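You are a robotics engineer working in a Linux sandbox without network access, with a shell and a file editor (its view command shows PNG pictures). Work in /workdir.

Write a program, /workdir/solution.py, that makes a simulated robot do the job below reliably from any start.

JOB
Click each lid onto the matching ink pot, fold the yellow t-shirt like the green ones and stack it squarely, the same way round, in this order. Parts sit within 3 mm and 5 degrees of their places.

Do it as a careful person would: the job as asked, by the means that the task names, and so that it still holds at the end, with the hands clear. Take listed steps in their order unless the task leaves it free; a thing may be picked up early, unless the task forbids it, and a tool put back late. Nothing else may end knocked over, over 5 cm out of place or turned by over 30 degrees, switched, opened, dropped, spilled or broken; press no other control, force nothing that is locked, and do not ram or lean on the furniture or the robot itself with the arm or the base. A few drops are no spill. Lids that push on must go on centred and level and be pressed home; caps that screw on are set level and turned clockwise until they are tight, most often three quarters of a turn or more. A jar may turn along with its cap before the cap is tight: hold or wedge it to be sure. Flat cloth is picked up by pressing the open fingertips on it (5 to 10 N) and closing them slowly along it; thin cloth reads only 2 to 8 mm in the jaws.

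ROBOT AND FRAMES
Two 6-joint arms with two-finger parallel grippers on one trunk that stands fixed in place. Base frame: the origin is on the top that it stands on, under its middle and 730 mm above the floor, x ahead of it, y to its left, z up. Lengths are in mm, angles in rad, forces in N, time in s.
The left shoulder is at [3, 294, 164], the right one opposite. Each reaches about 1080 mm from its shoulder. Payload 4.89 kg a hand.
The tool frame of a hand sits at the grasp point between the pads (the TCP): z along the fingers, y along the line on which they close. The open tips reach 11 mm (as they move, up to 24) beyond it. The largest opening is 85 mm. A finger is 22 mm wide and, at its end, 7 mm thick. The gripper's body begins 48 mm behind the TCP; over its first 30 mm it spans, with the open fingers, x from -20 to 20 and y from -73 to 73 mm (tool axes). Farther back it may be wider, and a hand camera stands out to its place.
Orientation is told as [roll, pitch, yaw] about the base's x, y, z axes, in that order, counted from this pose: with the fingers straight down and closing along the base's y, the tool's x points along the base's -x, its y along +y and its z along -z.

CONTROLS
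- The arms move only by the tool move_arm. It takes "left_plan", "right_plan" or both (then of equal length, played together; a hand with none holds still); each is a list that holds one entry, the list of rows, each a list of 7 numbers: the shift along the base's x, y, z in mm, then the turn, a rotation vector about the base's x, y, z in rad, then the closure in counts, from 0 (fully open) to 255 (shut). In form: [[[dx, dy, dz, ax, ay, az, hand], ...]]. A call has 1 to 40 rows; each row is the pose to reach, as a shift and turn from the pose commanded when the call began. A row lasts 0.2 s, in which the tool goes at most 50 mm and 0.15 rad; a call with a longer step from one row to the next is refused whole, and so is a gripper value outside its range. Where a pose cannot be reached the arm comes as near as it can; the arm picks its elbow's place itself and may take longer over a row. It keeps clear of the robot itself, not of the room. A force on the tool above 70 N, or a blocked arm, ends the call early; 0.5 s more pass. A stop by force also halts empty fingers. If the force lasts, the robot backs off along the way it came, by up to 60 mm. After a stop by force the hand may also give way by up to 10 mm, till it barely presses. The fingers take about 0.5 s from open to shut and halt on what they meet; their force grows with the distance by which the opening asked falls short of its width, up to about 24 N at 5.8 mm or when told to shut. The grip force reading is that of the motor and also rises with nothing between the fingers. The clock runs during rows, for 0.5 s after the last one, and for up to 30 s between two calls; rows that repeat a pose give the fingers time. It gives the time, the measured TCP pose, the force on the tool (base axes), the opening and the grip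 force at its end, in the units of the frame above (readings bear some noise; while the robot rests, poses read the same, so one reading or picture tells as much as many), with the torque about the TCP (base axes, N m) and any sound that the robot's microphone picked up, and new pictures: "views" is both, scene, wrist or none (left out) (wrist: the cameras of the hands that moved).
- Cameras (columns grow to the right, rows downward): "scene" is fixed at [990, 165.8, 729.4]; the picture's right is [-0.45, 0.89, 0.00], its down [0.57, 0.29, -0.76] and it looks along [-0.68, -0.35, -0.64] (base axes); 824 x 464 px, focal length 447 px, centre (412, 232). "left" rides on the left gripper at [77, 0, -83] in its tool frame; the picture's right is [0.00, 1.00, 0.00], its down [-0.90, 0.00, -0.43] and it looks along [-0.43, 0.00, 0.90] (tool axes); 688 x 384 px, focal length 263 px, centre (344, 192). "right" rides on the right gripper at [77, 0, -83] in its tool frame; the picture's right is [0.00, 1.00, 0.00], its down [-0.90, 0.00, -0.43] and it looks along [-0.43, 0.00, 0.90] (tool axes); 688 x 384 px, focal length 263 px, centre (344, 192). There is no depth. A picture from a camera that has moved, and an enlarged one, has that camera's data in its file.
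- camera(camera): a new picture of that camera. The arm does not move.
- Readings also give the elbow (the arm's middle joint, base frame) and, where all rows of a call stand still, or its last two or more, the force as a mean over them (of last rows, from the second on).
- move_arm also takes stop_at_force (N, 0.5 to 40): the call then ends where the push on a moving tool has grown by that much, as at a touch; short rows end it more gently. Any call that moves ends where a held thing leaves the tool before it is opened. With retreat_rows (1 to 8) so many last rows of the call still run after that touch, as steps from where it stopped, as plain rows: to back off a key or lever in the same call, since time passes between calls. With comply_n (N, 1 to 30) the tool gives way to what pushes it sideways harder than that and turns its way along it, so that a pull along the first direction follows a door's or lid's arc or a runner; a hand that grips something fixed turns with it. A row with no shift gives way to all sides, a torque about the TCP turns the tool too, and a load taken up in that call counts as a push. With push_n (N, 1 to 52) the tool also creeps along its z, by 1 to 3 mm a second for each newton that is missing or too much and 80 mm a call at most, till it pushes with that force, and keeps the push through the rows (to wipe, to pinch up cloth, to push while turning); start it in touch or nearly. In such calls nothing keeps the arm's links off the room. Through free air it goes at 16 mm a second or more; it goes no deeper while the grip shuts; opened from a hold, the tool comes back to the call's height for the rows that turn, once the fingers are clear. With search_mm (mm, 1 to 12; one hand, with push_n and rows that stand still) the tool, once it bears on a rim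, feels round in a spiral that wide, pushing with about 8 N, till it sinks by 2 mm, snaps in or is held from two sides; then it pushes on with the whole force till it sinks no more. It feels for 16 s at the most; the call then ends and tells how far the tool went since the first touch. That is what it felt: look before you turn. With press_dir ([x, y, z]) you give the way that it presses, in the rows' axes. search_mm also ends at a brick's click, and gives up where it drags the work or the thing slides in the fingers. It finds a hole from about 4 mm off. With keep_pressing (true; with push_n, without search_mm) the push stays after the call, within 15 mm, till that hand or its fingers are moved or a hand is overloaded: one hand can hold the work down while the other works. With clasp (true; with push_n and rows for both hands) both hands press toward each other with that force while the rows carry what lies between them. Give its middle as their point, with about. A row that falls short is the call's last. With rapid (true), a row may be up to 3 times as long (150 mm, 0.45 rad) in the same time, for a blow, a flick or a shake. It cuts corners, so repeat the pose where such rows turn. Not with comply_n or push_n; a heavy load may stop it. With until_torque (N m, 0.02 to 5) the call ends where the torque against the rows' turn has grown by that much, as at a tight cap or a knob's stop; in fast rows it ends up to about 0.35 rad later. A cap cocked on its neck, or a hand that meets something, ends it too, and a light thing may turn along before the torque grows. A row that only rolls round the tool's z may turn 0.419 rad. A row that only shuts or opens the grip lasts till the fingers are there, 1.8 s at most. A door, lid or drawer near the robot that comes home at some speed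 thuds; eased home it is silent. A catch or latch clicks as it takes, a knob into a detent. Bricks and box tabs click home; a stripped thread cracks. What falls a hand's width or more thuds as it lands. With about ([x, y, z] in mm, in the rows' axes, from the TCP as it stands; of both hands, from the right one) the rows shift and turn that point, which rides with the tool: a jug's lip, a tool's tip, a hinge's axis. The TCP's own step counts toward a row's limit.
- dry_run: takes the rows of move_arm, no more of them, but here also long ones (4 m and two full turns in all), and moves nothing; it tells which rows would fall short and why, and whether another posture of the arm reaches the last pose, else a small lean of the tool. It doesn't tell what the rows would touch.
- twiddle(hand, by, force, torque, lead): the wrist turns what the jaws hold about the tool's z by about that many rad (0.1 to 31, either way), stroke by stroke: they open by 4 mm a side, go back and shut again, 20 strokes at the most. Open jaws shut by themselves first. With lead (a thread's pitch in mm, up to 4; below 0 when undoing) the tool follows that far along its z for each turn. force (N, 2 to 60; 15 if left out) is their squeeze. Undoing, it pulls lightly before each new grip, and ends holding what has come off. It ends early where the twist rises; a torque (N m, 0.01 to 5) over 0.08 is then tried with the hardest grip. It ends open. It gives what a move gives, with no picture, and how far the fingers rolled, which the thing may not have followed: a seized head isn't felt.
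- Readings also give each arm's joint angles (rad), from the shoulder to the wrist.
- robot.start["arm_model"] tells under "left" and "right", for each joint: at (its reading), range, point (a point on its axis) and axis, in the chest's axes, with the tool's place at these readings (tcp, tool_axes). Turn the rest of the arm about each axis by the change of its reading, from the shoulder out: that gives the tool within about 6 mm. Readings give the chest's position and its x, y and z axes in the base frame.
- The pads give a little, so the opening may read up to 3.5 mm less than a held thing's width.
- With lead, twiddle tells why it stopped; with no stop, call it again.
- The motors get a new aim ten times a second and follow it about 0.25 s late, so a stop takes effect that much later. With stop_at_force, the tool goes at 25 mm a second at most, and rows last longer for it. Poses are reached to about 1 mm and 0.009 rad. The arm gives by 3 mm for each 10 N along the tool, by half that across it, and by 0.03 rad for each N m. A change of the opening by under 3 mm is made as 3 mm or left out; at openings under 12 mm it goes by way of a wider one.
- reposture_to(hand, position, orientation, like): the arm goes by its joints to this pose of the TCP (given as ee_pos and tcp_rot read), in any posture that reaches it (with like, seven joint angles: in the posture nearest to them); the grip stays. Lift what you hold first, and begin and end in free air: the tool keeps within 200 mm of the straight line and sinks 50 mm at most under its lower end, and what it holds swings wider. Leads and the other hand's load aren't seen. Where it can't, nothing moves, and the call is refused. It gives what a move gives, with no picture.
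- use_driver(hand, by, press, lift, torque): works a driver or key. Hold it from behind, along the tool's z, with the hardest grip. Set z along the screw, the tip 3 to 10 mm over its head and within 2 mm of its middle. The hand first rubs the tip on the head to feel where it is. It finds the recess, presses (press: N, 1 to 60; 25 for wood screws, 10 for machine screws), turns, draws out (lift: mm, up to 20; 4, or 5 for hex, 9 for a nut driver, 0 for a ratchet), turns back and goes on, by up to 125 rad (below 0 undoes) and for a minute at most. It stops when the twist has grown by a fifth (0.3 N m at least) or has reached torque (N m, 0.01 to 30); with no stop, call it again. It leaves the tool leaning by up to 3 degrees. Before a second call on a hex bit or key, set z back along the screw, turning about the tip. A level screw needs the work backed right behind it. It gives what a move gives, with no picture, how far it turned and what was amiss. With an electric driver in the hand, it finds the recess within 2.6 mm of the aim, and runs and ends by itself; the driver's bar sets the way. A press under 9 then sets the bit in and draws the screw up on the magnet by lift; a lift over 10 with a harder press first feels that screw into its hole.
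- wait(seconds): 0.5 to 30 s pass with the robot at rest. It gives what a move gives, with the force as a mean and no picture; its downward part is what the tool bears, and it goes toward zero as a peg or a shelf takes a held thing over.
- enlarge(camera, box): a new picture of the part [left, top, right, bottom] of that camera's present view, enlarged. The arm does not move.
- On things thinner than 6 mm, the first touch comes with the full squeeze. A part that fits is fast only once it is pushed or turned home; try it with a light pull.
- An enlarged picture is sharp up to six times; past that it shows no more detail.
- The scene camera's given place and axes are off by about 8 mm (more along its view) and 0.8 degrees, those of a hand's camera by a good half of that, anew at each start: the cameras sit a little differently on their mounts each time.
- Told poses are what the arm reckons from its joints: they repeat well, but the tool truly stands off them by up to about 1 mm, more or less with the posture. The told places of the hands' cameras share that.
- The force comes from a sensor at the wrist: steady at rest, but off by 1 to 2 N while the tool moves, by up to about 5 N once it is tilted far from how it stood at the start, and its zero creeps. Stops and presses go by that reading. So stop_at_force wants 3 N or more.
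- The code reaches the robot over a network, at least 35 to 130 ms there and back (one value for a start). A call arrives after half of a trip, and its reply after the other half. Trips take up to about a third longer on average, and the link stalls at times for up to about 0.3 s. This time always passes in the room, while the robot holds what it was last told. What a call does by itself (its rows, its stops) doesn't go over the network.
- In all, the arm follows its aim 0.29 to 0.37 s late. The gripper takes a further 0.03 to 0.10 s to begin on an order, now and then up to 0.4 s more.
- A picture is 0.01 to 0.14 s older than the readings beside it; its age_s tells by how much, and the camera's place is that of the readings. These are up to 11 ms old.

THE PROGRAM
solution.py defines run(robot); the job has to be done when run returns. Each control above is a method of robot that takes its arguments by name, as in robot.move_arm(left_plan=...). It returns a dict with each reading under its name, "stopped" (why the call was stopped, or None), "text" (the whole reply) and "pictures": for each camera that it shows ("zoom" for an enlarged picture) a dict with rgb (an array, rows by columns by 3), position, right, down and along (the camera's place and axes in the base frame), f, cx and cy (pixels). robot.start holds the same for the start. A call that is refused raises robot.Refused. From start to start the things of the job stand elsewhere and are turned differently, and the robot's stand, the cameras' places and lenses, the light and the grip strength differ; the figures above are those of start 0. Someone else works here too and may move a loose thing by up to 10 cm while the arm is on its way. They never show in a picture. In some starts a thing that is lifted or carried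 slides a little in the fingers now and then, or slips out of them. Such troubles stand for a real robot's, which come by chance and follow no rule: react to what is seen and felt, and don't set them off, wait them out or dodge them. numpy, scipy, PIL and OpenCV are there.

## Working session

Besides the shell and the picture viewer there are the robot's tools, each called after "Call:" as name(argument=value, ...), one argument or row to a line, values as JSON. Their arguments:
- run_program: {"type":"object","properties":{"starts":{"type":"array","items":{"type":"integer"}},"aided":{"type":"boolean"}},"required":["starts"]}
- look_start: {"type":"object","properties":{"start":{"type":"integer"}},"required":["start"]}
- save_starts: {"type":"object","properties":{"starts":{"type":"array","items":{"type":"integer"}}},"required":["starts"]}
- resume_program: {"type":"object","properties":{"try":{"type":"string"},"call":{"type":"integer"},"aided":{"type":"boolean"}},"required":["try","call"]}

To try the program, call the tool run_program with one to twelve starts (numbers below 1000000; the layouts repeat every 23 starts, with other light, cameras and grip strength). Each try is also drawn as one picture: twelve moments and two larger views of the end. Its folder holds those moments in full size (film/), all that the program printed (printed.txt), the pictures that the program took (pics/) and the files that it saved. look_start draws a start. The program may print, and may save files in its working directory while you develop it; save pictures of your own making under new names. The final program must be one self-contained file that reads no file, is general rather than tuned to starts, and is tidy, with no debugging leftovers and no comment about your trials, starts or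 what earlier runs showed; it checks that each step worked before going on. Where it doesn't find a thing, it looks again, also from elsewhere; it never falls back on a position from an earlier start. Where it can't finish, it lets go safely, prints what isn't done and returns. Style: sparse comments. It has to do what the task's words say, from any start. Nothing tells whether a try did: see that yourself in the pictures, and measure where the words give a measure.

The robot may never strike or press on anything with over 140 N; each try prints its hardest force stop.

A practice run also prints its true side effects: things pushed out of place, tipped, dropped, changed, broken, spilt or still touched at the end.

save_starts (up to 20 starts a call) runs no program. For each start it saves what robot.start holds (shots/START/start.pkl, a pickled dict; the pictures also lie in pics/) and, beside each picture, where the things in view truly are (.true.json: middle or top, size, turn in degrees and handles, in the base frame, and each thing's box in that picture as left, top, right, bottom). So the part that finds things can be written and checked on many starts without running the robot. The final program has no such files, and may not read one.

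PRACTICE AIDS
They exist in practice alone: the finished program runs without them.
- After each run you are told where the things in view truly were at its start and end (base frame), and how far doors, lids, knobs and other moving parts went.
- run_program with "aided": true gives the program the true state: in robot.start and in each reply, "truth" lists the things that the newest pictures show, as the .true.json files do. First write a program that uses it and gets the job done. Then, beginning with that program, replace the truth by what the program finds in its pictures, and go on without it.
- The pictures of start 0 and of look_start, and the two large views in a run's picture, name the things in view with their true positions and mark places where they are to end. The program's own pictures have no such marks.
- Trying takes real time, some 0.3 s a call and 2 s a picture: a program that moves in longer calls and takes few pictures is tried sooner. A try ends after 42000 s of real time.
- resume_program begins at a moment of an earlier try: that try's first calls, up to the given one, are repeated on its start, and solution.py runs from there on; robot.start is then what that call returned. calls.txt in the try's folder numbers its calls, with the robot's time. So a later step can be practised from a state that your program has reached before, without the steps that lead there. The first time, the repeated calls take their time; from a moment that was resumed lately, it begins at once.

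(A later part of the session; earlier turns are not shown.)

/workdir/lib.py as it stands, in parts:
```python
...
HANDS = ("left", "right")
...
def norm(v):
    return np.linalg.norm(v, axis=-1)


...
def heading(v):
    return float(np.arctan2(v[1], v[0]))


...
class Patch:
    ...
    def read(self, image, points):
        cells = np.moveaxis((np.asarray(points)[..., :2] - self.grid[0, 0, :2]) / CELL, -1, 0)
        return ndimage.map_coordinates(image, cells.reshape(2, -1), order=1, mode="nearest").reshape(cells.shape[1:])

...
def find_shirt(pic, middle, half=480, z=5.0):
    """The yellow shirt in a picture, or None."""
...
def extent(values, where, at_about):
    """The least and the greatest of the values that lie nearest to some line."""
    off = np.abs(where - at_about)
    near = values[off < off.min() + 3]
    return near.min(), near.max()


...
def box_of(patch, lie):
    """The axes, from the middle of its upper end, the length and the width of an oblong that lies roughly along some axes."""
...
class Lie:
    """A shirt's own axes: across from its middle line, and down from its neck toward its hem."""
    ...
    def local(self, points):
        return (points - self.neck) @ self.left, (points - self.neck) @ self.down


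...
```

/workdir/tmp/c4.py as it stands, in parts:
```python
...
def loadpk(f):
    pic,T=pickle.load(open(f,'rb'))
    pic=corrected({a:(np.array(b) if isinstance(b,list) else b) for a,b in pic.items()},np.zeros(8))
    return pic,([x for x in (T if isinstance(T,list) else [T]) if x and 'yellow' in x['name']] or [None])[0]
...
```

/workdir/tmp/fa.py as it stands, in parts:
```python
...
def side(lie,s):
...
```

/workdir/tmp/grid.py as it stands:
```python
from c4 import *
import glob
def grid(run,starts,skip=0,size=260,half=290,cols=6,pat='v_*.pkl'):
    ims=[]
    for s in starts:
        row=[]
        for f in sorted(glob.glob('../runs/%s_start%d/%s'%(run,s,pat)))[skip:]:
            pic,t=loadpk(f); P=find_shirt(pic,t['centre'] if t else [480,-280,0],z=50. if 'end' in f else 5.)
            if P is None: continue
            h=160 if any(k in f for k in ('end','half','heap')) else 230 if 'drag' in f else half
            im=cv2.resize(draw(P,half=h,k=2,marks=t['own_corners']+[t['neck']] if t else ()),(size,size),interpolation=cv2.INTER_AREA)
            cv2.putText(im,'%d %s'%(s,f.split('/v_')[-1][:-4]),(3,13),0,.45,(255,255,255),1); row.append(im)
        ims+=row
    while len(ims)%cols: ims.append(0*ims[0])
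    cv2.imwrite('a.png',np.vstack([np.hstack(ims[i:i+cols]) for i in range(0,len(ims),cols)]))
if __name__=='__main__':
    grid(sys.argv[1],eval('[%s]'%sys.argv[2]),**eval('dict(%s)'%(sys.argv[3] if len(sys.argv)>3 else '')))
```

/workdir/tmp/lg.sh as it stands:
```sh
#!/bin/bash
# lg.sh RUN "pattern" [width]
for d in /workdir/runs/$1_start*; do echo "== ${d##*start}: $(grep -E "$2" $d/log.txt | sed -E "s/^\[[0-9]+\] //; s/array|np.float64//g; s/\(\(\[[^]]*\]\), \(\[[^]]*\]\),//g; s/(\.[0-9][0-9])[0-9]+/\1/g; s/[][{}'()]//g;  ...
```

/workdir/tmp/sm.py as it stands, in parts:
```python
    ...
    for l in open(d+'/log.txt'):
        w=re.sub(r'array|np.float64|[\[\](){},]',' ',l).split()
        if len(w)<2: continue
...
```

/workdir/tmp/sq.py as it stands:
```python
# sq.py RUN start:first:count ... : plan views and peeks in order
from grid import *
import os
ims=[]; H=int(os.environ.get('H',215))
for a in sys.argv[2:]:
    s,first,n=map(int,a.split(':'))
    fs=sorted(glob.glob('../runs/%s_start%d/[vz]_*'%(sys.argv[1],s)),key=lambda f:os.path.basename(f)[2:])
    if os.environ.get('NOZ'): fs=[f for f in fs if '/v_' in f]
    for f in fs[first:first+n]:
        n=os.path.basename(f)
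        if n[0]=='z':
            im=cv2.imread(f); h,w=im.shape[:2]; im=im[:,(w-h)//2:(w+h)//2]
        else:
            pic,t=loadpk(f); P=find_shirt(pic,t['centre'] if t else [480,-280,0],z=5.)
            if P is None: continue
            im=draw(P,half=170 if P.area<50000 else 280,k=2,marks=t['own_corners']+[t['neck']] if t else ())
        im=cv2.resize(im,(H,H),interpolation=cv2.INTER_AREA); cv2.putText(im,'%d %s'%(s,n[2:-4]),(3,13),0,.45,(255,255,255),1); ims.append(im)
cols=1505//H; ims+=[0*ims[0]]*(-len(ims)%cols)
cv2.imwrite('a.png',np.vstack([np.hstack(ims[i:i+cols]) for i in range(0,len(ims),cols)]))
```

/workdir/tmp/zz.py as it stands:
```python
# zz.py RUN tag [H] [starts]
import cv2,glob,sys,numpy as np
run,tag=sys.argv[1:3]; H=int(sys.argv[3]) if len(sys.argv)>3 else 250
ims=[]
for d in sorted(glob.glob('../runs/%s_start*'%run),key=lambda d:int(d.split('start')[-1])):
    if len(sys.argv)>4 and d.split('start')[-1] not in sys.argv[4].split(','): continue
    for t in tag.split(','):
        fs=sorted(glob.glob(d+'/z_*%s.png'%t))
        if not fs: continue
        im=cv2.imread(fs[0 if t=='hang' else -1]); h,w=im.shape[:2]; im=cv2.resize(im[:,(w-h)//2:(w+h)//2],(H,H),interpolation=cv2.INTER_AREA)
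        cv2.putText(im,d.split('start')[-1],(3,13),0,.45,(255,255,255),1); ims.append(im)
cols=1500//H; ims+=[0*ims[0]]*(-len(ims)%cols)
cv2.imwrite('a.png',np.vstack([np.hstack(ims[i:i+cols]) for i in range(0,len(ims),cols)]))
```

View /workdir/tmp/a.png

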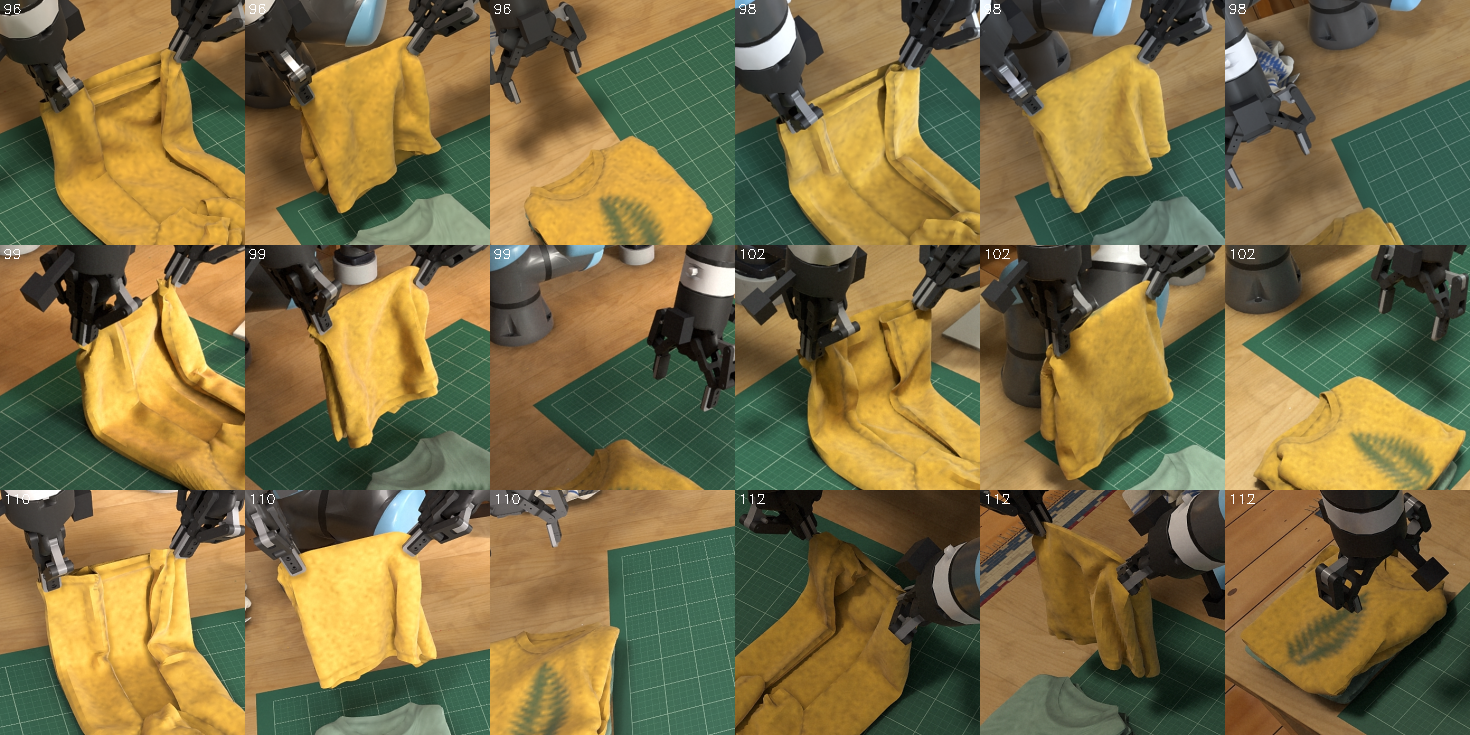

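```bash
cd /workdir/tmp && cat > st.py <<'E'
import re,glob,sys
for d in sorted(glob.glob('/workdir/runs/%s_start*'%sys.argv[1]),key=lambda d:int(d.split('start')[-1])):
    L=open(d+'/log.txt').read().split('\n'); out=[]
    for key in sys.argv[2].split(','):
        i=[k for k,l in enumerate(L) if '] '+key in l]
        if not i: continue
        i=i[0]
        l=next(x for x in L[i:] if '] pinch' in x); r=next(x for x in L[i:] if '] ready' in x)
        a=re.findall(r"'(left|right)': \(array\(\[([^\]]*)\]\), array\(\[([^\]]*)\]\), ([\d.]+)",l)
        out.append('c%.1f '%float(r.split()[2])+' '.join('%s[%s]@%s w%s'%(h[0],','.join(x.strip().rstrip('.') for x in s.split(',')),','.join('%.0f'%float(x) for x in p.split(',')),w) for h,s,p,w in sorted(a)))
    print(d.split('start')[-1],' | '.join(out))
E
python st.py 037 strip,moves; grep -A22 "] strip" ../runs/037_start98/log.txt | sed -E "s/array|np.float64//g; s/ +/ /g" | cut -c1-260
```

```text
92 c3.1 l[0,0.6,0.6,1]@221,-64,5 w1.5 r[1,0,-0.3,1]@182,-177,3 w4.1 | c1.9 l[0,0.3,0.6,0.5]@439,-118,7 w7.7 r[1,-0.3,-0.3,1]@390,-254,8 w8.0
93 c5.5 l[0,0.6,0.3,1]@251,-122,4 w2.3 r[1,0.3,-0.3,1]@228,-281,9 w2.6 | c2.2 l[0,0.3,0.8,0.5]@451,-113,7 w7.6 r[1,0,-0.3,1]@456,-280,8 w5.9
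94 c5.7 l[0,0.6,0.6,1]@262,-120,5 w5.4 r[1,0.3,-0.3,1]@260,-250,7 w2.7 | c2.4 l[0,0.3,0.8,0.5]@492,-119,7 w7.5 r[1,-0.3,-0.3,1]@488,-262,7 w8.2
95 c7.3 l[0,0.6,0.3,1]@203,-87,6 w4.0 r[1,0.3,-0.3,1]@170,-218,9 w3.2 | c1.7 l[0,0.3,0.8,1]@417,-109,8 w7.2 r[1,0,0,1]@394,-264,10 w7.2
96 c2.4 l[0,0.3,0.6,0.5]@401,-130,4 w3.6 r[1,-0.3,-0.3,0.5]@378,-265,4 w3.2 | c1.9 l[0,0.3,0.8,0.5]@611,-110,8 w8.1 r[1,0,-0.3,1]@624,-286,8 w8.8
98 c2.4 l[0,0.3,0.6,0.5]@379,-147,5 w3.6 r[1,-0.3,-0.3,0.5]@389,-275,5 w2.9 | c1.9 l[0,0.3,0.8,0.5]@599,-103,6 w6.8 r[1,0,-0.3,1]@624,-268,8 w7.9
99 c2.7 l[0,0.6,0.6,1]@330,-121,4 w3.5 r[1,0.3,-0.3,1]@326,-280,9 w2.8 | c3.5 l[0,0.3,0.8,0]@549,-97,6 w6.8 r[1,0,-0.3,1]@560,-269,7 w8.0
101 c3.5 l[0,0.6,0.8,0.5]@347,-143,4 w2.0 r[1,0.3,-0.3,1]@346,-302,8 w3.2 | c3.5 l[0,0.3,0.8,0]@577,-153,8 w6.9 r[1,0,-0.3,1]@568,-315,7 w8.4
102 c2.6 l[0,0.6,0.6,1]@226,-49,6 w1.6 r[1,0.3,-0.3,1]@187,-209,7 w1.9 | c1.6 l[0,0,0.6,0.5]@435,-72,6 w6.1 r[1,-0.3,0,1]@410,-242,8 w4.8
103 c5.1 l[0,0.3,0.3,1]@250,-109,3 w2.5 r[1,0.3,-0.3,1]@256,-291,7 w2.2 | c1.5 l[0,0,0.6,0.5]@446,-97,7 w6.5 r[1,-0.3,-0.3,1]@462,-269,7 w6.1
110 c4.4 l[0,0.6,0.3,1]@289,-126,4 w3.5 r[1,0.3,-0.3,1]@298,-262,7 w3.1 | c2.4 l[0,0.3,0.8,0.5]@506,-89,6 w7.0 r[1,-0.3,-0.3,1]@525,-237,7 w7.0
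112 c6.3 l[0,0.6,0.6,1]@258,-131,8 w3.6 r[1,0.3,-0.3,1]@233,-258,8 w1.5 | c4.0 l[0,0.3,0.8,0]@469,-143,8 w7.2 r[1,0,-0.3,1]@444,-298,8 w6.1
[3171] strip 443.9771062537076 187.79156126716458 {1: ((84.52502665115803), (439.10571483058175)), -1: ((-85.6380585326537), (432.6680027657139))}
[3172] ready 2.3635231190027284
[3423] pinch {'right': (([ 1. , -0.3, -0.3, 0.5]), ([ 388.6, -275.2, 5. ]), 2.9), 'left': (([0. , 0.3, 0.6, 0.5]), ([ 379. , -146.7, 4.6]), 3.6)} []
[3500] move True {'right': (([ 483.4, -265.2, 128.2]), 2.9, ([ 1. , 1.1, -0.7])), 'left': (([ 470.5, -132.9, 127.3]), 3.6, ([-0.6, 1. , 0.5]))} []
[3550] move True {'right': (([ 485.4, -286.2, 127.7]), 2.9, ([ 1.3, 3.2, -0.3])), 'left': (([ 468.1, -112.4, 127. ]), 3.6, ([-0.9, -1.4, 1.1]))} []
[3659] move True {'right': (([ 773.5, -250.9, 28.7]), 2.9, ([ 1.6, 1.5, -1. ])), 'left': (([743.8, -79.6, 28. ]), 3.6, ([-0.6, -0.4, 1.4]))} []
[3707] look 12 half t=445 0.0 {'top_z': 35.0, 'own_corners': [[804.0, -225.0, 11.0], [770.0, -108.0, 6.0], [671.0, -175.0, 19.0], [676.0, -140.0, 19.0]], 'lies_open': 0.28, 'neck': [779.0, -172.0, 2.0]}
[3707] bundle 214.22310825676095 199.93304348193692 {1: ((97.62383049247347), (203.5105875845744)), -1: ((-96.0117566625746), (208.1814726944382))}
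[3711] pile (([ 665.5, -621.4]), (6.5), 213, 180, (0.0)) [([663.0, -622.0], 7.0), ([663.0, -630.0], 4.0)]
[3728] moves 5.768874836126269 (([-29.8, -3.4, -0. ]), ([-25.3, 218.5, 0. ]))
[3757] shove right True [-29.8 -3.4 -0. ] [3.5 1.3 2.5] []
[3779] shove right True [-25.3 218.5 0. ] [0.6 0. 0.2] []
[3785] pile (([ 610.4, -408.1]), (4.8), 219, 183, (0.0)) [([608.0, -408.0], 6.0), ([607.0, -414.0], 3.0)]
[3785] ready 1.9439191304225099
[4119] pinch {'right': (([ 1. , 0. , -0.3, 1. ]), ([ 624. , -268. , 7.8]), 7.9), 'left': (([0. , 0.3, 0.8, 0.5]), ([ 599.4, -103. , 6.5]), 6.8)} []
[4373] move True {'right': (([ 454.4, -504.9, 255.5]), 7.6, ([2.3, 1.7, 0.4])), 'left': (([ 440.3, -345.9, 256.8]), 6.8, ([-0.5, 0.8, 1.3]))} []
[4649] move True {'right': (([ 700.7, -476.8, 55.9]), 7.2, ([ 1.4, 2.5, -1.5])), 'left': (([ 686.9, -316.5, 57. ]), 6.8, ([-1.3, 0.3, 1.7]))} []
[4715] look 16 end t=529 0.0 {'top_z': 78.0, 'own_corners': [[519.0, -452.0, 51.0], [543.0, -342.0, 50.0], [604.0, -404.0, 51.0], [596.0, -368.0, 57.0]], 'lies_open': 0.28, 'neck': [505.0, -424.0, 44.0]}
[4715] bundle 224.42835758447944 190.31590180698512 {1: ((90.6919232942908), (220.67715835443232)), -1: ((-90.51441423310025), (216.74682629974916))}
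[4716] truth laid corners [[85.0, 115.0], [95.0, -97.0], [-61.0, -112.0], [-86.0, 100.0]] neck [ -5.1 -104.1] top 78.0 [([608.0, -408.0], 6.0), ([607.0, -414.0], 3.0)]
[4716] misfit [ 7.8 -5.7 13.2 -0.3] [-12.1 -8.9 -0.7 2.6]
[4831] shove right True [ 25.3 -218.8 -0. ] [-1.3 0.8 -1. ] []
[4904] shove right True [30.3 3.5 0. ] [-2.9 -0.3 2.4] []
```

```bash
cd /workdir/tmp && cat > tn.py <<'E'
import re,glob,sys,numpy as np
def parse(l):
    return {h:(np.array(eval('['+p+']')),float(w),np.array(eval('['+f+']'))) for h,p,w,f in re.findall(r"'(left|right)': \(array\(\[([^\]]*)\]\), ([-\d.]+), array\(\[([^\]]*)\]\)",l)}
for d in sorted(glob.glob('/workdir/runs/%s_start*'%sys.argv[1]),key=lambda d:int(d.split('start')[-1])):
    L=open(d+'/log.txt').read().split('\n')
    I=[k for k,l in enumerate(L) if '] span' in l]
    pr=[l for l in L if '] pair' in l]
    for i in I[:1]:
        o=[]
        for l in (L[i-2],L[i-1],L[i+1],L[i+2]):
            m=parse(l)
            if len(m)<2: continue
            ax=m['left'][0]-m['right'][0]; s=np.linalg.norm(ax); ax/=s
            o.append('s%.0f T%.1f/%.1f w%.1f/%.1f'%(s,-m['left'][2]@ax,m['right'][2]@ax,m['left'][1],m['right'][1]))
        print(d.split('start')[-1],' | '.join(o),pr[0][pr[0].find('pair')+5:])
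E
python tn.py 037; python zz.py 037 hang 245
```

```text
92 s304 T0.2/-0.1 w4.1/4.4 | s464 T2.2/2.2 w4.1/4.4 | s457 T1.1/1.5 w4.1/4.4 | s456 T0.9/1.4 w4.1/4.4 ['cuff2:16', 'cuff3:41'] apart 338
93 s300 T0.5/-0.1 w5.0/4.3 | s465 T3.3/2.1 w5.0/4.3 | s457 T2.2/1.4 w5.0/4.3 | s457 T2.1/0.9 w4.3/4.3 ['cuff2:18', 'cuff3:38'] apart 333
94 s295 T0.8/-0.3 w5.1/7.1 | s456 T-0.2/-0.4 w5.1/0.0 | s449 T0.2/-0.0 w5.1/0.0 | s450 T0.5/-0.2 w5.1/0.0 ['cuff2:17', 'cuff3:38'] apart 331
95 s298 T0.3/-1.6 w4.0/6.4 | s456 T1.8/0.7 w4.0/6.4 | s450 T2.1/0.1 w4.0/6.4 | s450 T0.5/-0.5 w4.0/6.0 ['cuff2:18', 'cuff3:37'] apart 329
96 s291 T1.8/-0.6 w4.4/4.4 | s453 T4.0/2.0 w4.4/4.4 | s446 T2.5/0.8 w4.4/4.4 | s446 T2.1/0.7 w4.4/4.4 ['cuff2:19', 'cuff3:41'] apart 325
98 s307 T-0.3/0.4 w4.3/6.8 | s465 T1.2/2.4 w4.3/6.5 | s460 T0.9/2.5 w4.3/6.5 | s459 T1.1/2.0 w4.3/6.5 ['cuff2:14', 'cuff3:37'] apart 342
99 s292 T0.1/0.6 w4.5/5.2 | s451 T2.7/3.6 w4.5/5.2 | s445 T1.7/2.2 w4.5/5.2 | s445 T1.4/2.2 w4.5/5.2 ['cuff2:16', 'cuff3:39'] apart 326
101 s300 T0.6/-0.5 w4.3/4.8 | s455 T2.4/2.4 w4.3/4.8 | s447 T1.0/1.2 w4.3/4.8 | s448 T1.5/1.3 w4.3/4.3 ['cuff2:17', 'cuff3:38'] apart 334
102 s305 T1.5/0.6 w4.8/4.8 | s460 T3.7/3.4 w4.8/4.8 | s453 T2.7/2.4 w4.8/4.8 | s453 T3.7/3.1 w4.5/4.8 ['cuff2:19', 'cuff3:36'] apart 339
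103 s298 T0.4/-0.9 w7.2/4.0 | s460 T2.3/1.7 w7.2/4.0 | s453 T1.2/1.0 w7.2/4.0 | s453 T0.2/1.5 w7.2/4.0 ['cuff2:18', 'cuff3:39'] apart 332
110 s307 T0.2/0.3 w5.1/4.7 | s458 T2.8/3.4 w5.1/4.7 | s450 T1.7/2.0 w5.1/4.7 | s450 T2.4/1.6 w5.1/4.7 ['cuff2:20', 'cuff3:40'] apart 342
112 s299 T-0.1/-0.2 w4.4/6.5 | s469 T-0.9/0.0 w4.4/0.0 | s463 T0.1/-0.0 w4.4/0.0 | s463 T-0.5/-0.0 w4.4/0.0 ['cuff2:22', 'cuff3:38'] apart 335
```

View /workdir/tmp/a.png

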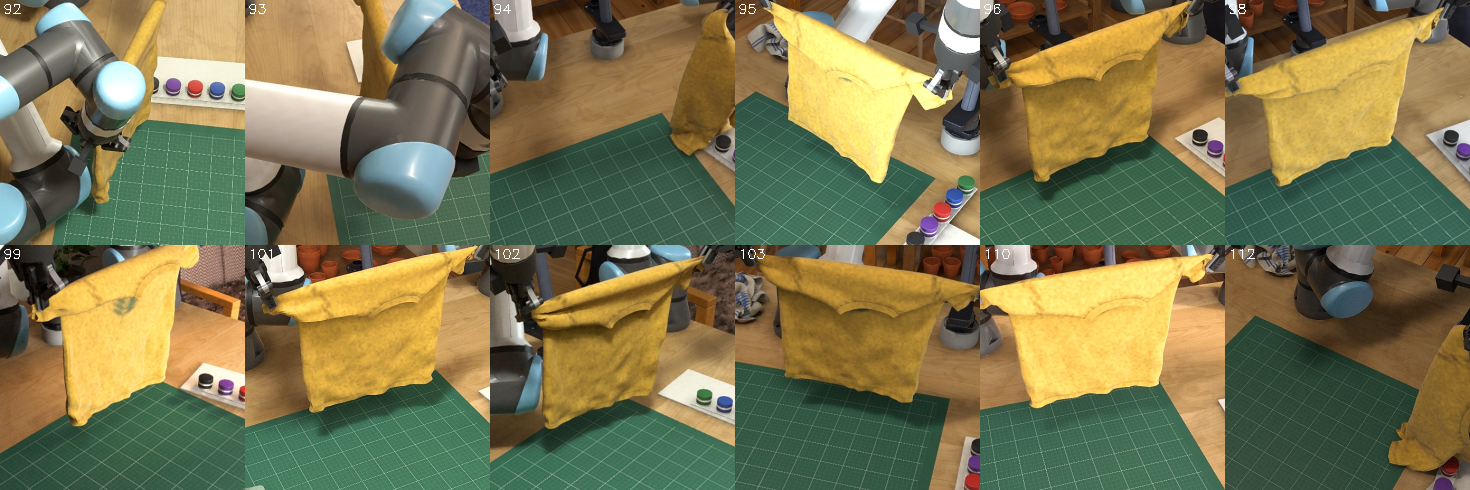

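```bash
cd /workdir/tmp && NOZ=1 H=250 python sq.py 037 96:2:3 101:2:3 110:2:3 98:2:3 102:2:3 93:2:1 103:2:1 99:2:1; for s in 96 101 110 98 102 93 103 99 92 95; do echo $s $(grep -m1 -A1 "] pair" ../runs/037_start$s/log.txt | tail -1 | cut -c1-20) $(grep -m1 -A3 "] pair" ../runs/037_start$s/log.txt | grep pinch | sed -E "s/array|np.float64//g; s/ +//g" | cut -c1-150) $(grep -m1 -A2 "] span" ../runs/037_start$s/log.txt | tail -1 | sed -E "s/array|np.float64//g; s/ +//g; s/\.[0-9]//g" | cut -c12-110); done
```

```text
96 [658] ready 7.889862 [1018]pinch{'left':(([1.,0.,0.6,0.5]),([506.2,-314.1,3.3]),8.5),'right':(([1.,0.,-0.3,0.5]),([463.3,-613.4,3.7]),4.8)}[] rue{'left':(([778,40,15]),4,([-1,-2,0])),'right':(([778,-404,13]),4,([0,0,0]))}[]
101 [735] ready 8.530567 [1150]pinch{'left':(([1.,0.,0.6,0.5]),([448.8,-345.7,3.1]),4.8),'right':(([1.,0.,-0.3,0.5]),([441.,-657.3,3.8]),7.6)}[] rue{'left':(([779,22,14]),4,([-1,-1,0])),'right':(([779,-424,13]),4,([-0,1,-0]))}[]
110 [622] ready 7.849461 [763]pinch{'left':(([1.,0.,0.6,0.5]),([463.3,-344.,1.2]),5.5),'right':(([1.,0.,-0.3,0.5]),([415.9,-658.9,3.4]),4.7)}[] rue{'left':(([782,50,15]),5,([-0,-2,0])),'right':(([782,-399,13]),4,([1,1,-0]))}[]
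98 [723] ready 7.668850 [1030]pinch{'left':(([1.,0.,0.3,0.5]),([473.9,-338.8,3.2]),7.9),'right':(([1.,0.,-0.3,0.5]),([440.1,-654.2,3.1]),7.2)}[] rue{'left':(([777.,55,13]),4,([0,-1,1.])),'right':(([777,-403,13]),6,([1,2.,-0]))}[]
102 [891] ready 13.37517 [1243]pinch{'left':(([0.,0.3,0.3,1.]),([369.5,-358.4,2.4]),4.8),'right':(([0.,0.,-0.3,1.]),([274.9,-655.2,3.5]),8.0)}[] rue{'left':(([637,22,14]),4,([-3.,-3,0])),'right':(([527,-417,13]),4,([1,2,-2]))}[]
93 [755] ready 10.48736 [1079]pinch{'left':(([0.,0.,0.3,1.]),([467.2,-326.,4.3]),7.6),'right':(([0.,0.,-0.3,1.]),([351.9,-615.5,3.2]),7.6)}[] rue{'left':(([679,52,13]),4,([-0,-2,-0])),'right':(([676,-404.,14]),4,([-1,0,0]))}[]
103 [769] ready 9.772754 [1284]pinch{'left':(([0.,0.,0.3,1.]),([437.6,-342.4,2.3]),7.6),'right':(([0.,0.,-0.3,1.]),([347.6,-638.7,3.9]),4.3)}[] rue{'left':(([676,54,14]),7,([1,-0,1])),'right':(([675,-398,13]),4,([-2,1,-0]))}[]
99 [755] ready 7.521576 [1096]pinch{'left':(([1.,0.,0.6,1.]),([506.4,-331.3,3.3]),6.8),'right':(([1.,0.,-0.3,1.]),([423.1,-622.1,3.8]),5.5)}[] rue{'left':(([730,34,14]),4,([2.,-1,-0])),'right':(([729,-410,13]),5,([-1,2,-1]))}[]
92 [889] ready 16.87736 [1071]pinch{'left':(([0.,0.,0.3,1.]),([393.3,-368.9,2.5]),4.1),'right':(([1.,0.,-0.3,1.]),([246.4,-647.5,3.4]),4.4)}[] rue{'left':(([635,23.,13]),4,([-2,-0,-0])),'right':(([525,-419,13]),4,([0,1,0]))}[]
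95 [1033] ready 15.6159 [1392]pinch{'left':(([1.,0.3,0.3,1.]),([378.6,-368.6,3.3]),4.0),'right':(([0.,0.,-0.3,1.]),([275.6,-652.7,3.9]),6.8)}[] rue{'left':(([614,37,14.]),4,([-0,-0,-1])),'right':(([558,-408,13]),6,([-1.,-0,-2]))}[]
```

View /workdir/tmp/a.png

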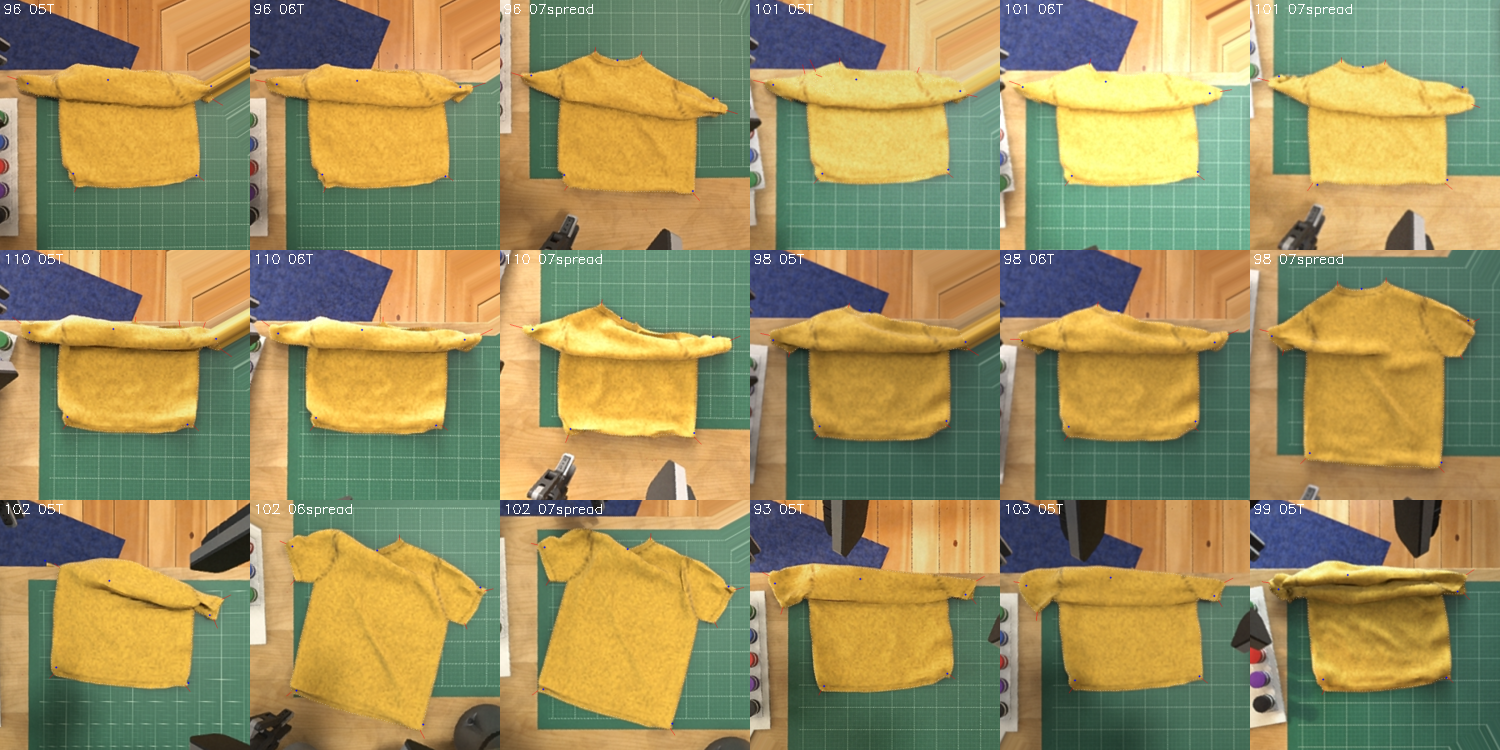

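```bash
cd /workdir/tmp && ls ../runs | cut -c1-3 | uniq -c | tr '\n' ' '; for d in ../runs/033_start*; do echo ${d##*start} $(grep -m1 -A3 "] pair" $d/log.txt | grep pinch | sed -E "s/array|np.float64//g; s/ +//g" | grep -oE "\(\(\[[^]]*\]" | tr '\n' ' ') $(grep -m1 -A2 "] span" $d/log.txt | tail -1 | sed -E "s/array|np.float64//g; s/ +//g; s/\.[0-9]//g" | cut -c18-40) ; done; python sm.py 033 | cut -c1-150; python sm.py 031 | cut -c1-150
```

```text
      1 003       1 004       3 005       1 006       1 007       8 008       1 009       1 010       1 011      12 012       3 013       4 014       5 015       8 016       2 017       4 018       4 019       8 020       1 021       1 022      12 023       1 024       1 025       1 026       1 027       1 028      12 029       8 030       8 031      12 032      12 033       1 034       1 035       1 036      12 037 0 (([1.,0.,0.3,1.] (([1.,-0.3,-0.3,1.] eft':(([640,27,13]),3,(
1 (([1.,0.,0.3,0.5] (([1.,0.,-0.3,1.] eft':(([737,25,12]),5,(
12 (([1.,0.,0.6,1.] (([1.,0.,-0.3,1.] eft':(([705,42,13]),4,(
13 (([1.,0.,0.6,1.] (([1.,0.,-0.3,1.] eft':(([728,10,15]),5,(
15 (([0.,0.,0.3,1.] (([0.,0.,-0.3,0.5] eft':(([351,267,13]),3,
2 (([0.,0.,0.6,1.] (([1.,0.,-0.3,1.] eft':(([724,49,14]),4,(
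25 (([0.,0.,0.6,1.] (([1.,0.,-0.3,1.] ft':(([730,59,16.]),4,(
3 (([1.,0.3,0.3,1.] (([0.,0.,-0.3,1.] eft':(([613,40,13]),4,(
36 (([1.,0.,0.6,1.] (([1.,0.,-0.3,1.] ft':(([728,15.,15]),3,(
4 (([0.,0.,0.6,0.5] (([0.,0.,-0.3,0.5] eft':(([790,41.,15]),6,
8 (([1.,0.,0.3,0.5] (([1.,0.,-0.3,0.5] ft':(([771,27,13]),6,([
9 (([0.,0.,0.6,0.5] (([1.,0.,-0.3,0.5] eft':(([785,16,13]),4,(
0 (11) B- 3.6 B- 6.8/7.2 STOP: spa460 dra171 4.0/3.6 B.99:102/0.0P dra219 3.2/4.0 B.0:89/0.0P dra194 for139 3.6/3.2 B.0:78/0.0P dra172 2.9/4.0 B.0:20/
1 (6) B- 3.8 B- 8.0/4.9 STOP: spa459 dra203 2.8/2.4 B.99:16/0.0P 3.5/3.5 3.8/3.5 st438x195 4.5/3.1 bu224x195 sh-89,11 sh24,199 3.8/8.0 bu228x181 sh-26
2 (4) B- 3.2 B- 7.6/7.2 STOP: spa462 dra198 3.2/2.5 B.99:63/0.0P dra141 3.2/2.9 B.0:29/0.0P for115 2.1/2.5 B.0:18/0.0P 5.5/3.6 2.5/3.6 st435x193 2.9/2
3 (12) B- 4.3 B- 7.5/4.3 STOP: spa460 dra205 4.1/2.9 B.99:30/0.0P 2.9/4.1 3.2/3.2 st425x189 3.2/4.1 bu204x196 sh-8,200 6.4/8.1 bu258x177 sh10,-200 bu2
4 (5) B- 3.5 B- 6.4/5.5 STOP: spa458 dra221 5.2/2.9 B.98:73/0.0P dra161 4.1/4.1 B.99:38/0.0P dra92 for92 2.3/2.3 B.0:7/0.0P 3.2/2.9 3.2/3.5 st442x202 
8 (6) B- 3.6 B- 6.9/4.5 STOP: spa444 dra227 3.3/2.7 B.89:179/0.0P 3.6/2.7 STOP: spa271 B.91:29/3808.0 3.3/3.3 STOP: spa281 B.98:28/0.0 2.4/4.8 B.97:42
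9 (4) B- 7.7 B- 4.4/8.0 STOP: spa443 dra223 4.1/3.2 B.92:48/0.0P 2.7/3.6 6.0/3.6 st415x198 2.7/4.1 bu198x192 sh-90,-7 sh-13,160 6.8/7.7 bu227x191 sh6,
12 (8) B- 4.5 B- 7.2/4.5 STOP: spa458 dra225 2.5/2.5 B.96:176/0.0P 2.5/2.5 STOP: spa299 B- 4.5/2.5 STOP: spa478 B- 4.8/3.2 STOP: spa399 B- 4.0 <run_pa
13 (6) B- 7.1 B- 8.4/7.6 STOP: spa459 dra247 3.6/2.3 B.99:35/0.0P 4.0/3.6 2.7/3.1 st415x195 2.7/3.1 bu211x193 sh-60,-4 sh-8,140 4.4/4.4 bu352x158 sh7,
15 (5) B- 2.0 B- 6.2/6.6 STOP: spa473 dra235 4.7/3.9 B.98:28/0.0P 2.7/3.1 3.1/3.9 st428x192 2.0/2.0 bu229x198 2.7/4.3 bu210x197 bu210x199 (3124)
25 (4) B- 4.4 B- 4.4/4.4 STOP: spa460 dra220 2.7/2.3 B.99:15/0.0P 4.0/2.7 3.6/2.1 st444x194 4.4/3.1 bu218x192 sh-30,-2 sh-9,180 6.7/4.4 bu273x189 sh-0
36 (6) B- 3.5 B- 4.0/4.8 STOP: spa465 dra224 3.2/2.5 B.98:15/0.0P 3.2/3.2 2.8/2.8 st430x191 2.5/2.0 bu230x186 sh-30,-2 sh-12,180 6.8/4.8 bu201x191 sh1
2 (4) 4.0 6.8/6.8 STOP: spa452 B.98:False/313 AttributeError: 'NoneType' object has no attribute 'take' (911)
13 (4) 7.1 5.2/4.8 STOP: spa455 B.98:False/296 2.7/3.6 B.89:False/330 4.0/3.6 B.88:False/328 (1137)
25 (3) 4.0 8.4/4.4 STOP: spa452 B.96:False/295 AttributeError: 'NoneType' object has no attribute 'take' (869)
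36 (5) 2.8 4.0/4.5 STOP: spa466 B.97:False/310 4.5/4.8 STOP: spa473 <run_path>.Unfinished: the yellow shirt was not found (997)
48 (7) 4.1 4.8/7.5 STOP: spa430 B.92:False/298 8.5/7.5 SLIP spa476 B- 4.1/6.1 B- (1400)
59 (7) 3.9 7.4/6.6 STOP: spa436 B.91:False/315 3.5/3.1 B- 3.1/3.1 B- 7.0/3.5 B- (1353)
71 (5) 3.6 4.0/3.6 STOP: spa458 B.98:False/339 AttributeError: 'NoneType' object has no attribute 'take' (764)
82 (4) 2.6 2.9/3.5 STOP: spa451 B.99:False/350 AttributeError: 'NoneType' object has no attribute 'take' (815)
```

```bash
cd /workdir/tmp && for s in 92 95 96 112; do ls ../runs/037_start$s | grep v_ | tr '\n' ' '; echo; done; NOZ=1 H=300 python sq.py 037 92:4:5 95:4:5 96:5:5; ./lg.sh 037 "bulge" 200
```

```text
v_02spread.pkl v_03spread.pkl v_05T.pkl v_06T.pkl v_07spread.pkl v_08spread.pkl v_09side.pkl v_10side.pkl v_11side.pkl v_12side.pkl v_14half.pkl v_18end.pkl 
v_02spread.pkl v_03spread.pkl v_05T.pkl v_06spread.pkl v_07spread.pkl v_08side.pkl v_09side.pkl v_10side.pkl v_12half.pkl v_16end.pkl 
v_02spread.pkl v_03spread.pkl v_05T.pkl v_06T.pkl v_07spread.pkl v_08spread.pkl v_09side.pkl v_10side.pkl v_11side.pkl v_13half.pkl v_17end.pkl 
v_02spread.pkl v_03spread.pkl v_05spread.pkl v_06spread.pkl v_08spread.pkl v_09spread.pkl v_10spread.pkl v_11spread.pkl v_12spread.pkl v_13spread.pkl v_14spread.pkl v_16spread.pkl v_18spread.pkl v_19spread.pkl v_20spread.pkl v_21spread.pkl v_22spread.pkl v_24spread.pkl v_26spread.pkl v_27spread.pkl v_28spread.pkl v_30spread.pkl v_32spread.pkl v_33spread.pkl v_34spread.pkl v_35side.pkl v_36side.pkl v_38half.pkl v_42end.pkl 
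== 101: bulge 2.75 -95.13 266.08 184.74;
== 102: bulge 4.61 100.05 339.14 190.86;
== 103: bulge 3.91 -100.91 347.37 194.32;
== 110: bulge 5.58 -94.84 30.52 178.50;
== 112: bulge 7.44 99.44 63.19 184.00;
== 92: bulge 23.28 115.83 393.41 185.09;bulge 14.65 100.15 113.03 171.00;bulge 4.79 88.98 49.18 168.37;
== 93: bulge 1.39 -92.42 256.50 182.07;
== 94: bulge 3.44 93.78 78.62 180.67;
== 95: bulge 14.63 101.93 410.30 174.59;bulge 6.98 -94.38 51.13 174.79;
== 96: bulge 5.06 101.17 196.08 192.22;
== 98: bulge 1.42 95.31 312.29 187.79;
== 99: bulge 1.76 95.92 88.42 188.31;
```

View /workdir/tmp/a.png

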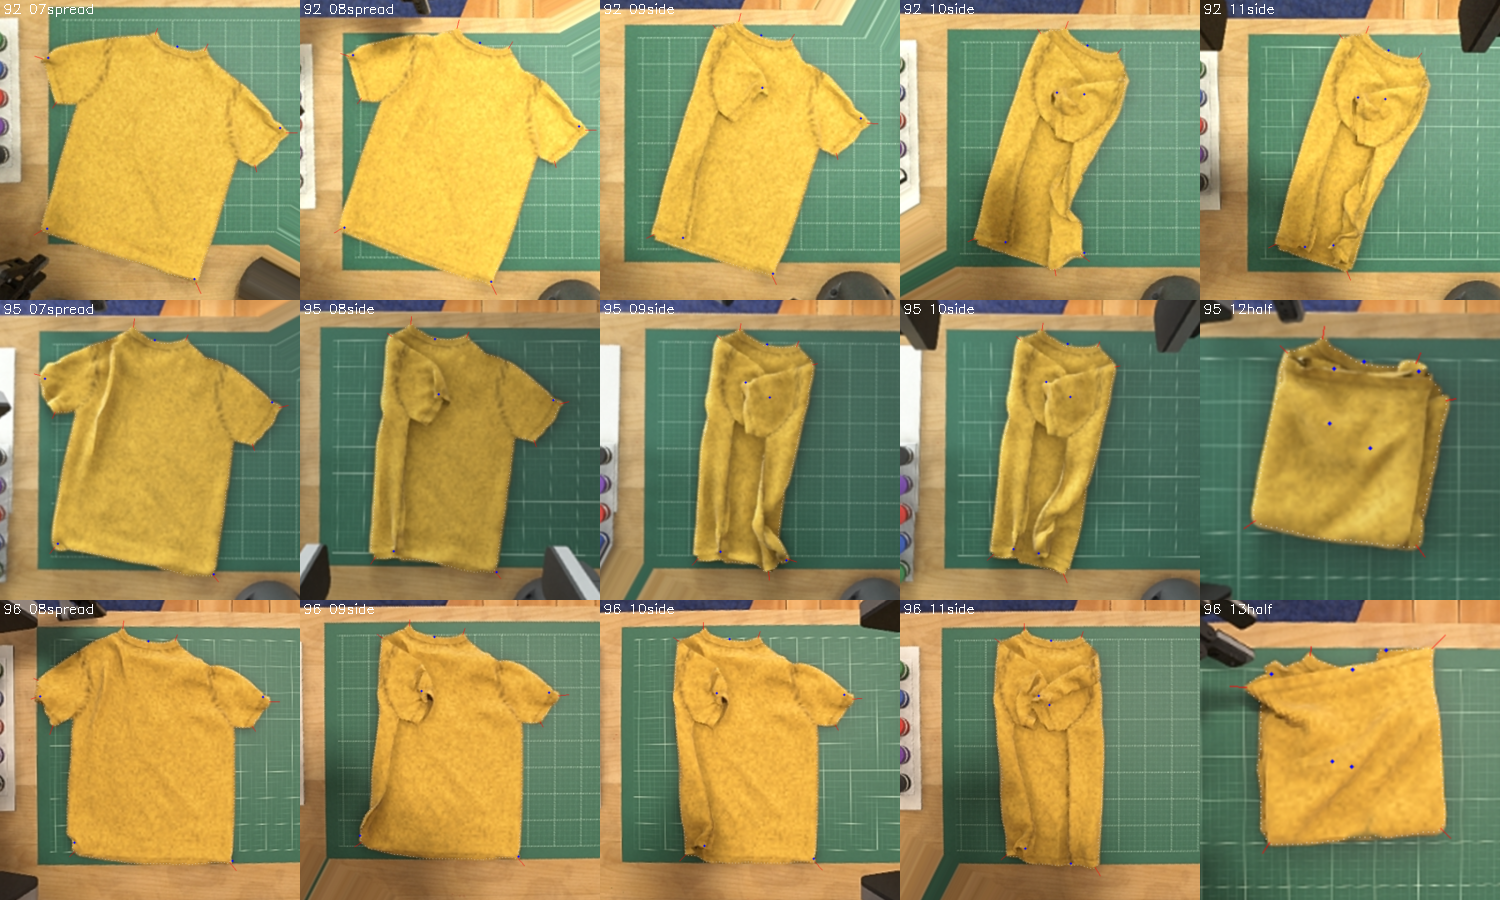

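```bash
cd /workdir/tmp && cat mv.py grid.py | head -60; cat > ms.py <<'E'
from grid import *
import re
def parse(l):
    return {h:(np.array(eval('['+p+']')),float(w)) for h,p,w,f in re.findall(r"'(left|right)': \(array\(\[([^\]]*)\]\), ([-\d.]+), array\(\[([^\]]*)\]\)",l)}
for d in sorted(glob.glob('../runs/%s_start*'%sys.argv[1]),key=lambda d:int(d.split('start')[-1])):
    fs=sorted(glob.glob(d+'/v_*side.pkl'))
    if not fs: continue
    pic,t=loadpk(fs[-1]); P=find_shirt(pic,t['centre'],z=5.)
    oc=np.array(t['own_corners']); neck=np.array(t['neck'])
    lie,L,W=box_of(P,Lie(neck,heading(oc[:2].mean(0)-neck)))
    a,dn=lie.local(P.points*[1,1,0])
    ed=np.array([extent(a,dn,r) for r in (60,140,230,330,410)])
    log=open(d+'/log.txt').read().split('\n'); i=max(k for k,l in enumerate(log) if '] strip' in l); j=next(k for k in range(i,len(log)) if ' half ' in log[k])
    mv=[parse(l) for l in log[i:j] if '] move' in l]
    print(d.split('start')[-1],'neck %.0f'%-lie.local(neck)[0],'L',(-ed[:,0]).round().astype(int),'R',(-ed[:,1]).round().astype(int),'hands',[[int(-lie.local(m[h][0])[0]) for h in HANDS] for m in mv[:1]+mv[-1:]],end=' ')
    pic,t=loadpk(sorted(glob.glob(d+'/v_*half.pkl'))[0]); P=find_shirt(pic,t['centre'],z=15.)
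    a,dn=lie.local(P.points*[1,1,0]); ed=np.array([extent(a,dn,r) for r in (45,80,140,195)])
    print('| neck %.0f'%-lie.local(np.array(t['neck']))[0],'L',(-ed[:,0]).round().astype(int),'R',(-ed[:,1]).round().astype(int))
E
python ms.py 037
```

```text
import sys, pickle; sys.path.insert(0,'/workdir')
from lib import *
def plan(f, mid, half=170, z=10, marks=(), cell=0.7):
    pic,t = pickle.load(open(f,'rb'))
    g = plan_grid(mid,(half,half),cell,z)
    im = np.ascontiguousarray(sample(pic['rgb'],project(pic,g)).astype(np.uint8))
    for m in marks:
        c=(np.array(m[:2])-g[0,0,:2])/cell
        cv2.circle(im,(int(c[1]),int(c[0])),4,(255,0,0),-1)
    return np.ascontiguousarray(im[::-1,::-1,::-1])
if __name__=='__main__':
    d='/workdir/runs/035_start25/'
    m=[(544.5,-249),(545,-98.4)]
    cv2.imwrite('a.png',np.hstack([plan(d+'v_07half.pkl',(630,-175),marks=m),plan(d+'v_11end.pkl',(630,-175),marks=m),plan(d+'p_09.pkl',(604,-399),z=42,marks=[(604,-399)])]))
    for f in ('p_08','p_09'):
        pic,t=pickle.load(open(d+f+'.pkl','rb')); print(pic['position'])
from c4 import *
import glob
def grid(run,starts,skip=0,size=260,half=290,cols=6,pat='v_*.pkl'):
    ims=[]
    for s in starts:
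        row=[]
        for f in sorted(glob.glob('../runs/%s_start%d/%s'%(run,s,pat)))[skip:]:
            pic,t=loadpk(f); P=find_shirt(pic,t['centre'] if t else [480,-280,0],z=50. if 'end' in f else 5.)
            if P is None: continue
            h=160 if any(k in f for k in ('end','half','heap')) else 230 if 'drag' in f else half
            im=cv2.resize(draw(P,half=h,k=2,marks=t['own_corners']+[t['neck']] if t else ()),(size,size),interpolation=cv2.INTER_AREA)
            cv2.putText(im,'%d %s'%(s,f.split('/v_')[-1][:-4]),(3,13),0,.45,(255,255,255),1); row.append(im)
        ims+=row
    while len(ims)%cols: ims.append(0*ims[0])
    cv2.imwrite('a.png',np.vstack([np.hstack(ims[i:i+cols]) for i in range(0,len(ims),cols)]))
if __name__=='__main__':
    grid(sys.argv[1],eval('[%s]'%sys.argv[2]),**eval('dict(%s)'%(sys.argv[3] if len(sys.argv)>3 else '')))
92 neck -15 L [83 84 83 79 72] R [-88 -83 -84 -78 -78] hands [[55, -61], [79, -79]] | neck -14 L [82 84 84 83] R [-91 -95 -98 -92]
93 neck 0 L [90 91 92 89 88] R [-88 -87 -92 -91 -84] hands [[77, -75], [85, -83]] | neck 0 L [ 97 101  98  98] R [-89 -89 -92 -92]
94 neck -3 L [90 91 92 86 78] R [-93 -88 -88 -85 -81] hands [[58, -64], [80, -79]] | neck -3 L [91 87 91 92] R [-91 -92 -88 -86]
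95 neck 2 L [92 92 88 81 76] R [-94 -91 -85 -80 -76] hands [[63, -66], [73, -73]] | neck 2 L [91 91 93 94] R [-96 -95 -94 -94]
96 neck -9 L [ 94 101  96  95  88] R [ -94  -99 -100  -93  -86] hands [[68, -65], [85, -83]] | neck -9 L [107  95  99  97] R [ -97 -102 -103 -106]
98 neck -8 L [90 92 95 93 88] R [-87 -93 -94 -95 -83] hands [[67, -64], [88, -85]] | neck -8 L [101 101 100  97] R [-99 -99 -96 -95]
99 neck -6 L [85 94 94 90 86] R [-95 -93 -92 -91 -85] hands [[75, -75], [84, -83]] | neck -6 L [ 94  92 100 104] R [-96 -94 -93 -96]
101 neck 4 L [90 93 93 92 87] R [-94 -90 -94 -90 -89] hands [[73, -80], [84, -86]] | neck 4 L [96 96 96 94] R [-92 -93 -93 -94]
102 neck -10 L [91 90 94 99 97] R [ -90  -93  -94 -100  -96] hands [[77, -80], [88, -88]] | neck -10 L [118 116 109 107] R [-97 -91 -95 -97]
103 neck 1 L [ 86  93  97 100  97] R [-88 -89 -96 -98 -99] hands [[87, -90], [88, -85]] | neck 1 L [ 99 101  99  99] R [-89 -89 -95 -99]
110 neck 12 L [91 89 88 87 84] R [-90 -88 -90 -87 -80] hands [[65, -63], [84, -83]] | neck 12 L [88 91 92 92] R [-90 -90 -90 -92]
112 neck -9 L [95 92 93 86 67] R [-98 -91 -90 -88 -87] hands [[52, -69], [81, -80]] | neck -9 L [96 92 90 89] R [-101  -99  -93  -94]
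```

```bash
cd /workdir/tmp && cat > tz.py <<'E'
import re,glob,sys
for d in sorted(glob.glob('/workdir/runs/%s_start*'%sys.argv[1]),key=lambda d:int(d.split('start')[-1])):
    o=re.findall(r"\] look \d+ (\w+) .*?'top_z': (\d+).*?'lies_open': ([\d.]+)",open(d+'/log.txt').read())
    i=max(k for k,x in enumerate(o) if x[0]=='spread')
    print(d.split('start')[-1],' '.join('%s:%s(%s)'%(a[:2],b,c) for a,b,c in o[i:]))
E
python tz.py 037; python - <<'E'
import cv2,numpy as np,glob
ims=[]
for s in (92,95,99,110,101,103):
    f=sorted(glob.glob('/workdir/runs/037_start%d/film/*'%s))[-1]; im=cv2.imread(f); 
    hsv=cv2.cvtColor(im,cv2.COLOR_BGR2HSV); m=cv2.GaussianBlur(((hsv[...,0]>18)&(hsv[...,0]<32)&(hsv[...,1]>140)).astype(np.float32),None,15); y,x=np.unravel_index(m.argmax(),m.shape)
    print(im.shape)
    c=im[max(0,y-60):y+60,max(0,x-90):x+90]; ims.append(cv2.resize(c,(495,330),interpolation=cv2.INTER_CUBIC))
cv2.imwrite('a.png',np.vstack([np.hstack(ims[:3]),np.hstack(ims[3:])]))
E
```

```text
92 sp:24(0.95) si:29(0.75) si:42(0.52) si:49(0.49) si:46(0.48) ha:48(0.27) en:79(0.29)
93 sp:24(0.92) si:28(0.75) si:36(0.52) ha:48(0.27) en:78(0.29)
94 sp:23(0.93) si:26(0.73) si:33(0.52) ha:42(0.27) en:77(0.27)
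95 sp:19(0.92) si:27(0.74) si:38(0.49) si:32(0.49) ha:47(0.27) en:86(0.28)
96 sp:27(0.89) si:32(0.78) si:29(0.73) si:39(0.54) ha:50(0.28) en:76(0.3)
98 sp:23(0.93) si:33(0.76) si:34(0.53) ha:35(0.28) en:78(0.28)
99 sp:22(0.92) si:33(0.73) si:41(0.52) ha:49(0.28) en:83(0.27)
101 sp:20(0.94) si:24(0.74) si:31(0.53) ha:42(0.27) en:78(0.29)
102 sp:25(0.93) si:25(0.74) si:37(0.54) ha:43(0.29) en:74(0.32) en:76(0.32)
103 sp:24(0.91) si:29(0.74) si:34(0.53) ha:48(0.29) en:79(0.31)
110 sp:21(0.94) si:32(0.73) si:34(0.51) ha:41(0.26) en:83(0.29)
112 sp:22(0.93) si:41(0.7) si:41(0.51) ha:48(0.28) en:76(0.31)
(400, 640, 3)
(400, 640, 3)
(400, 640, 3)
(400, 640, 3)
(400, 640, 3)
(400, 640, 3)
```

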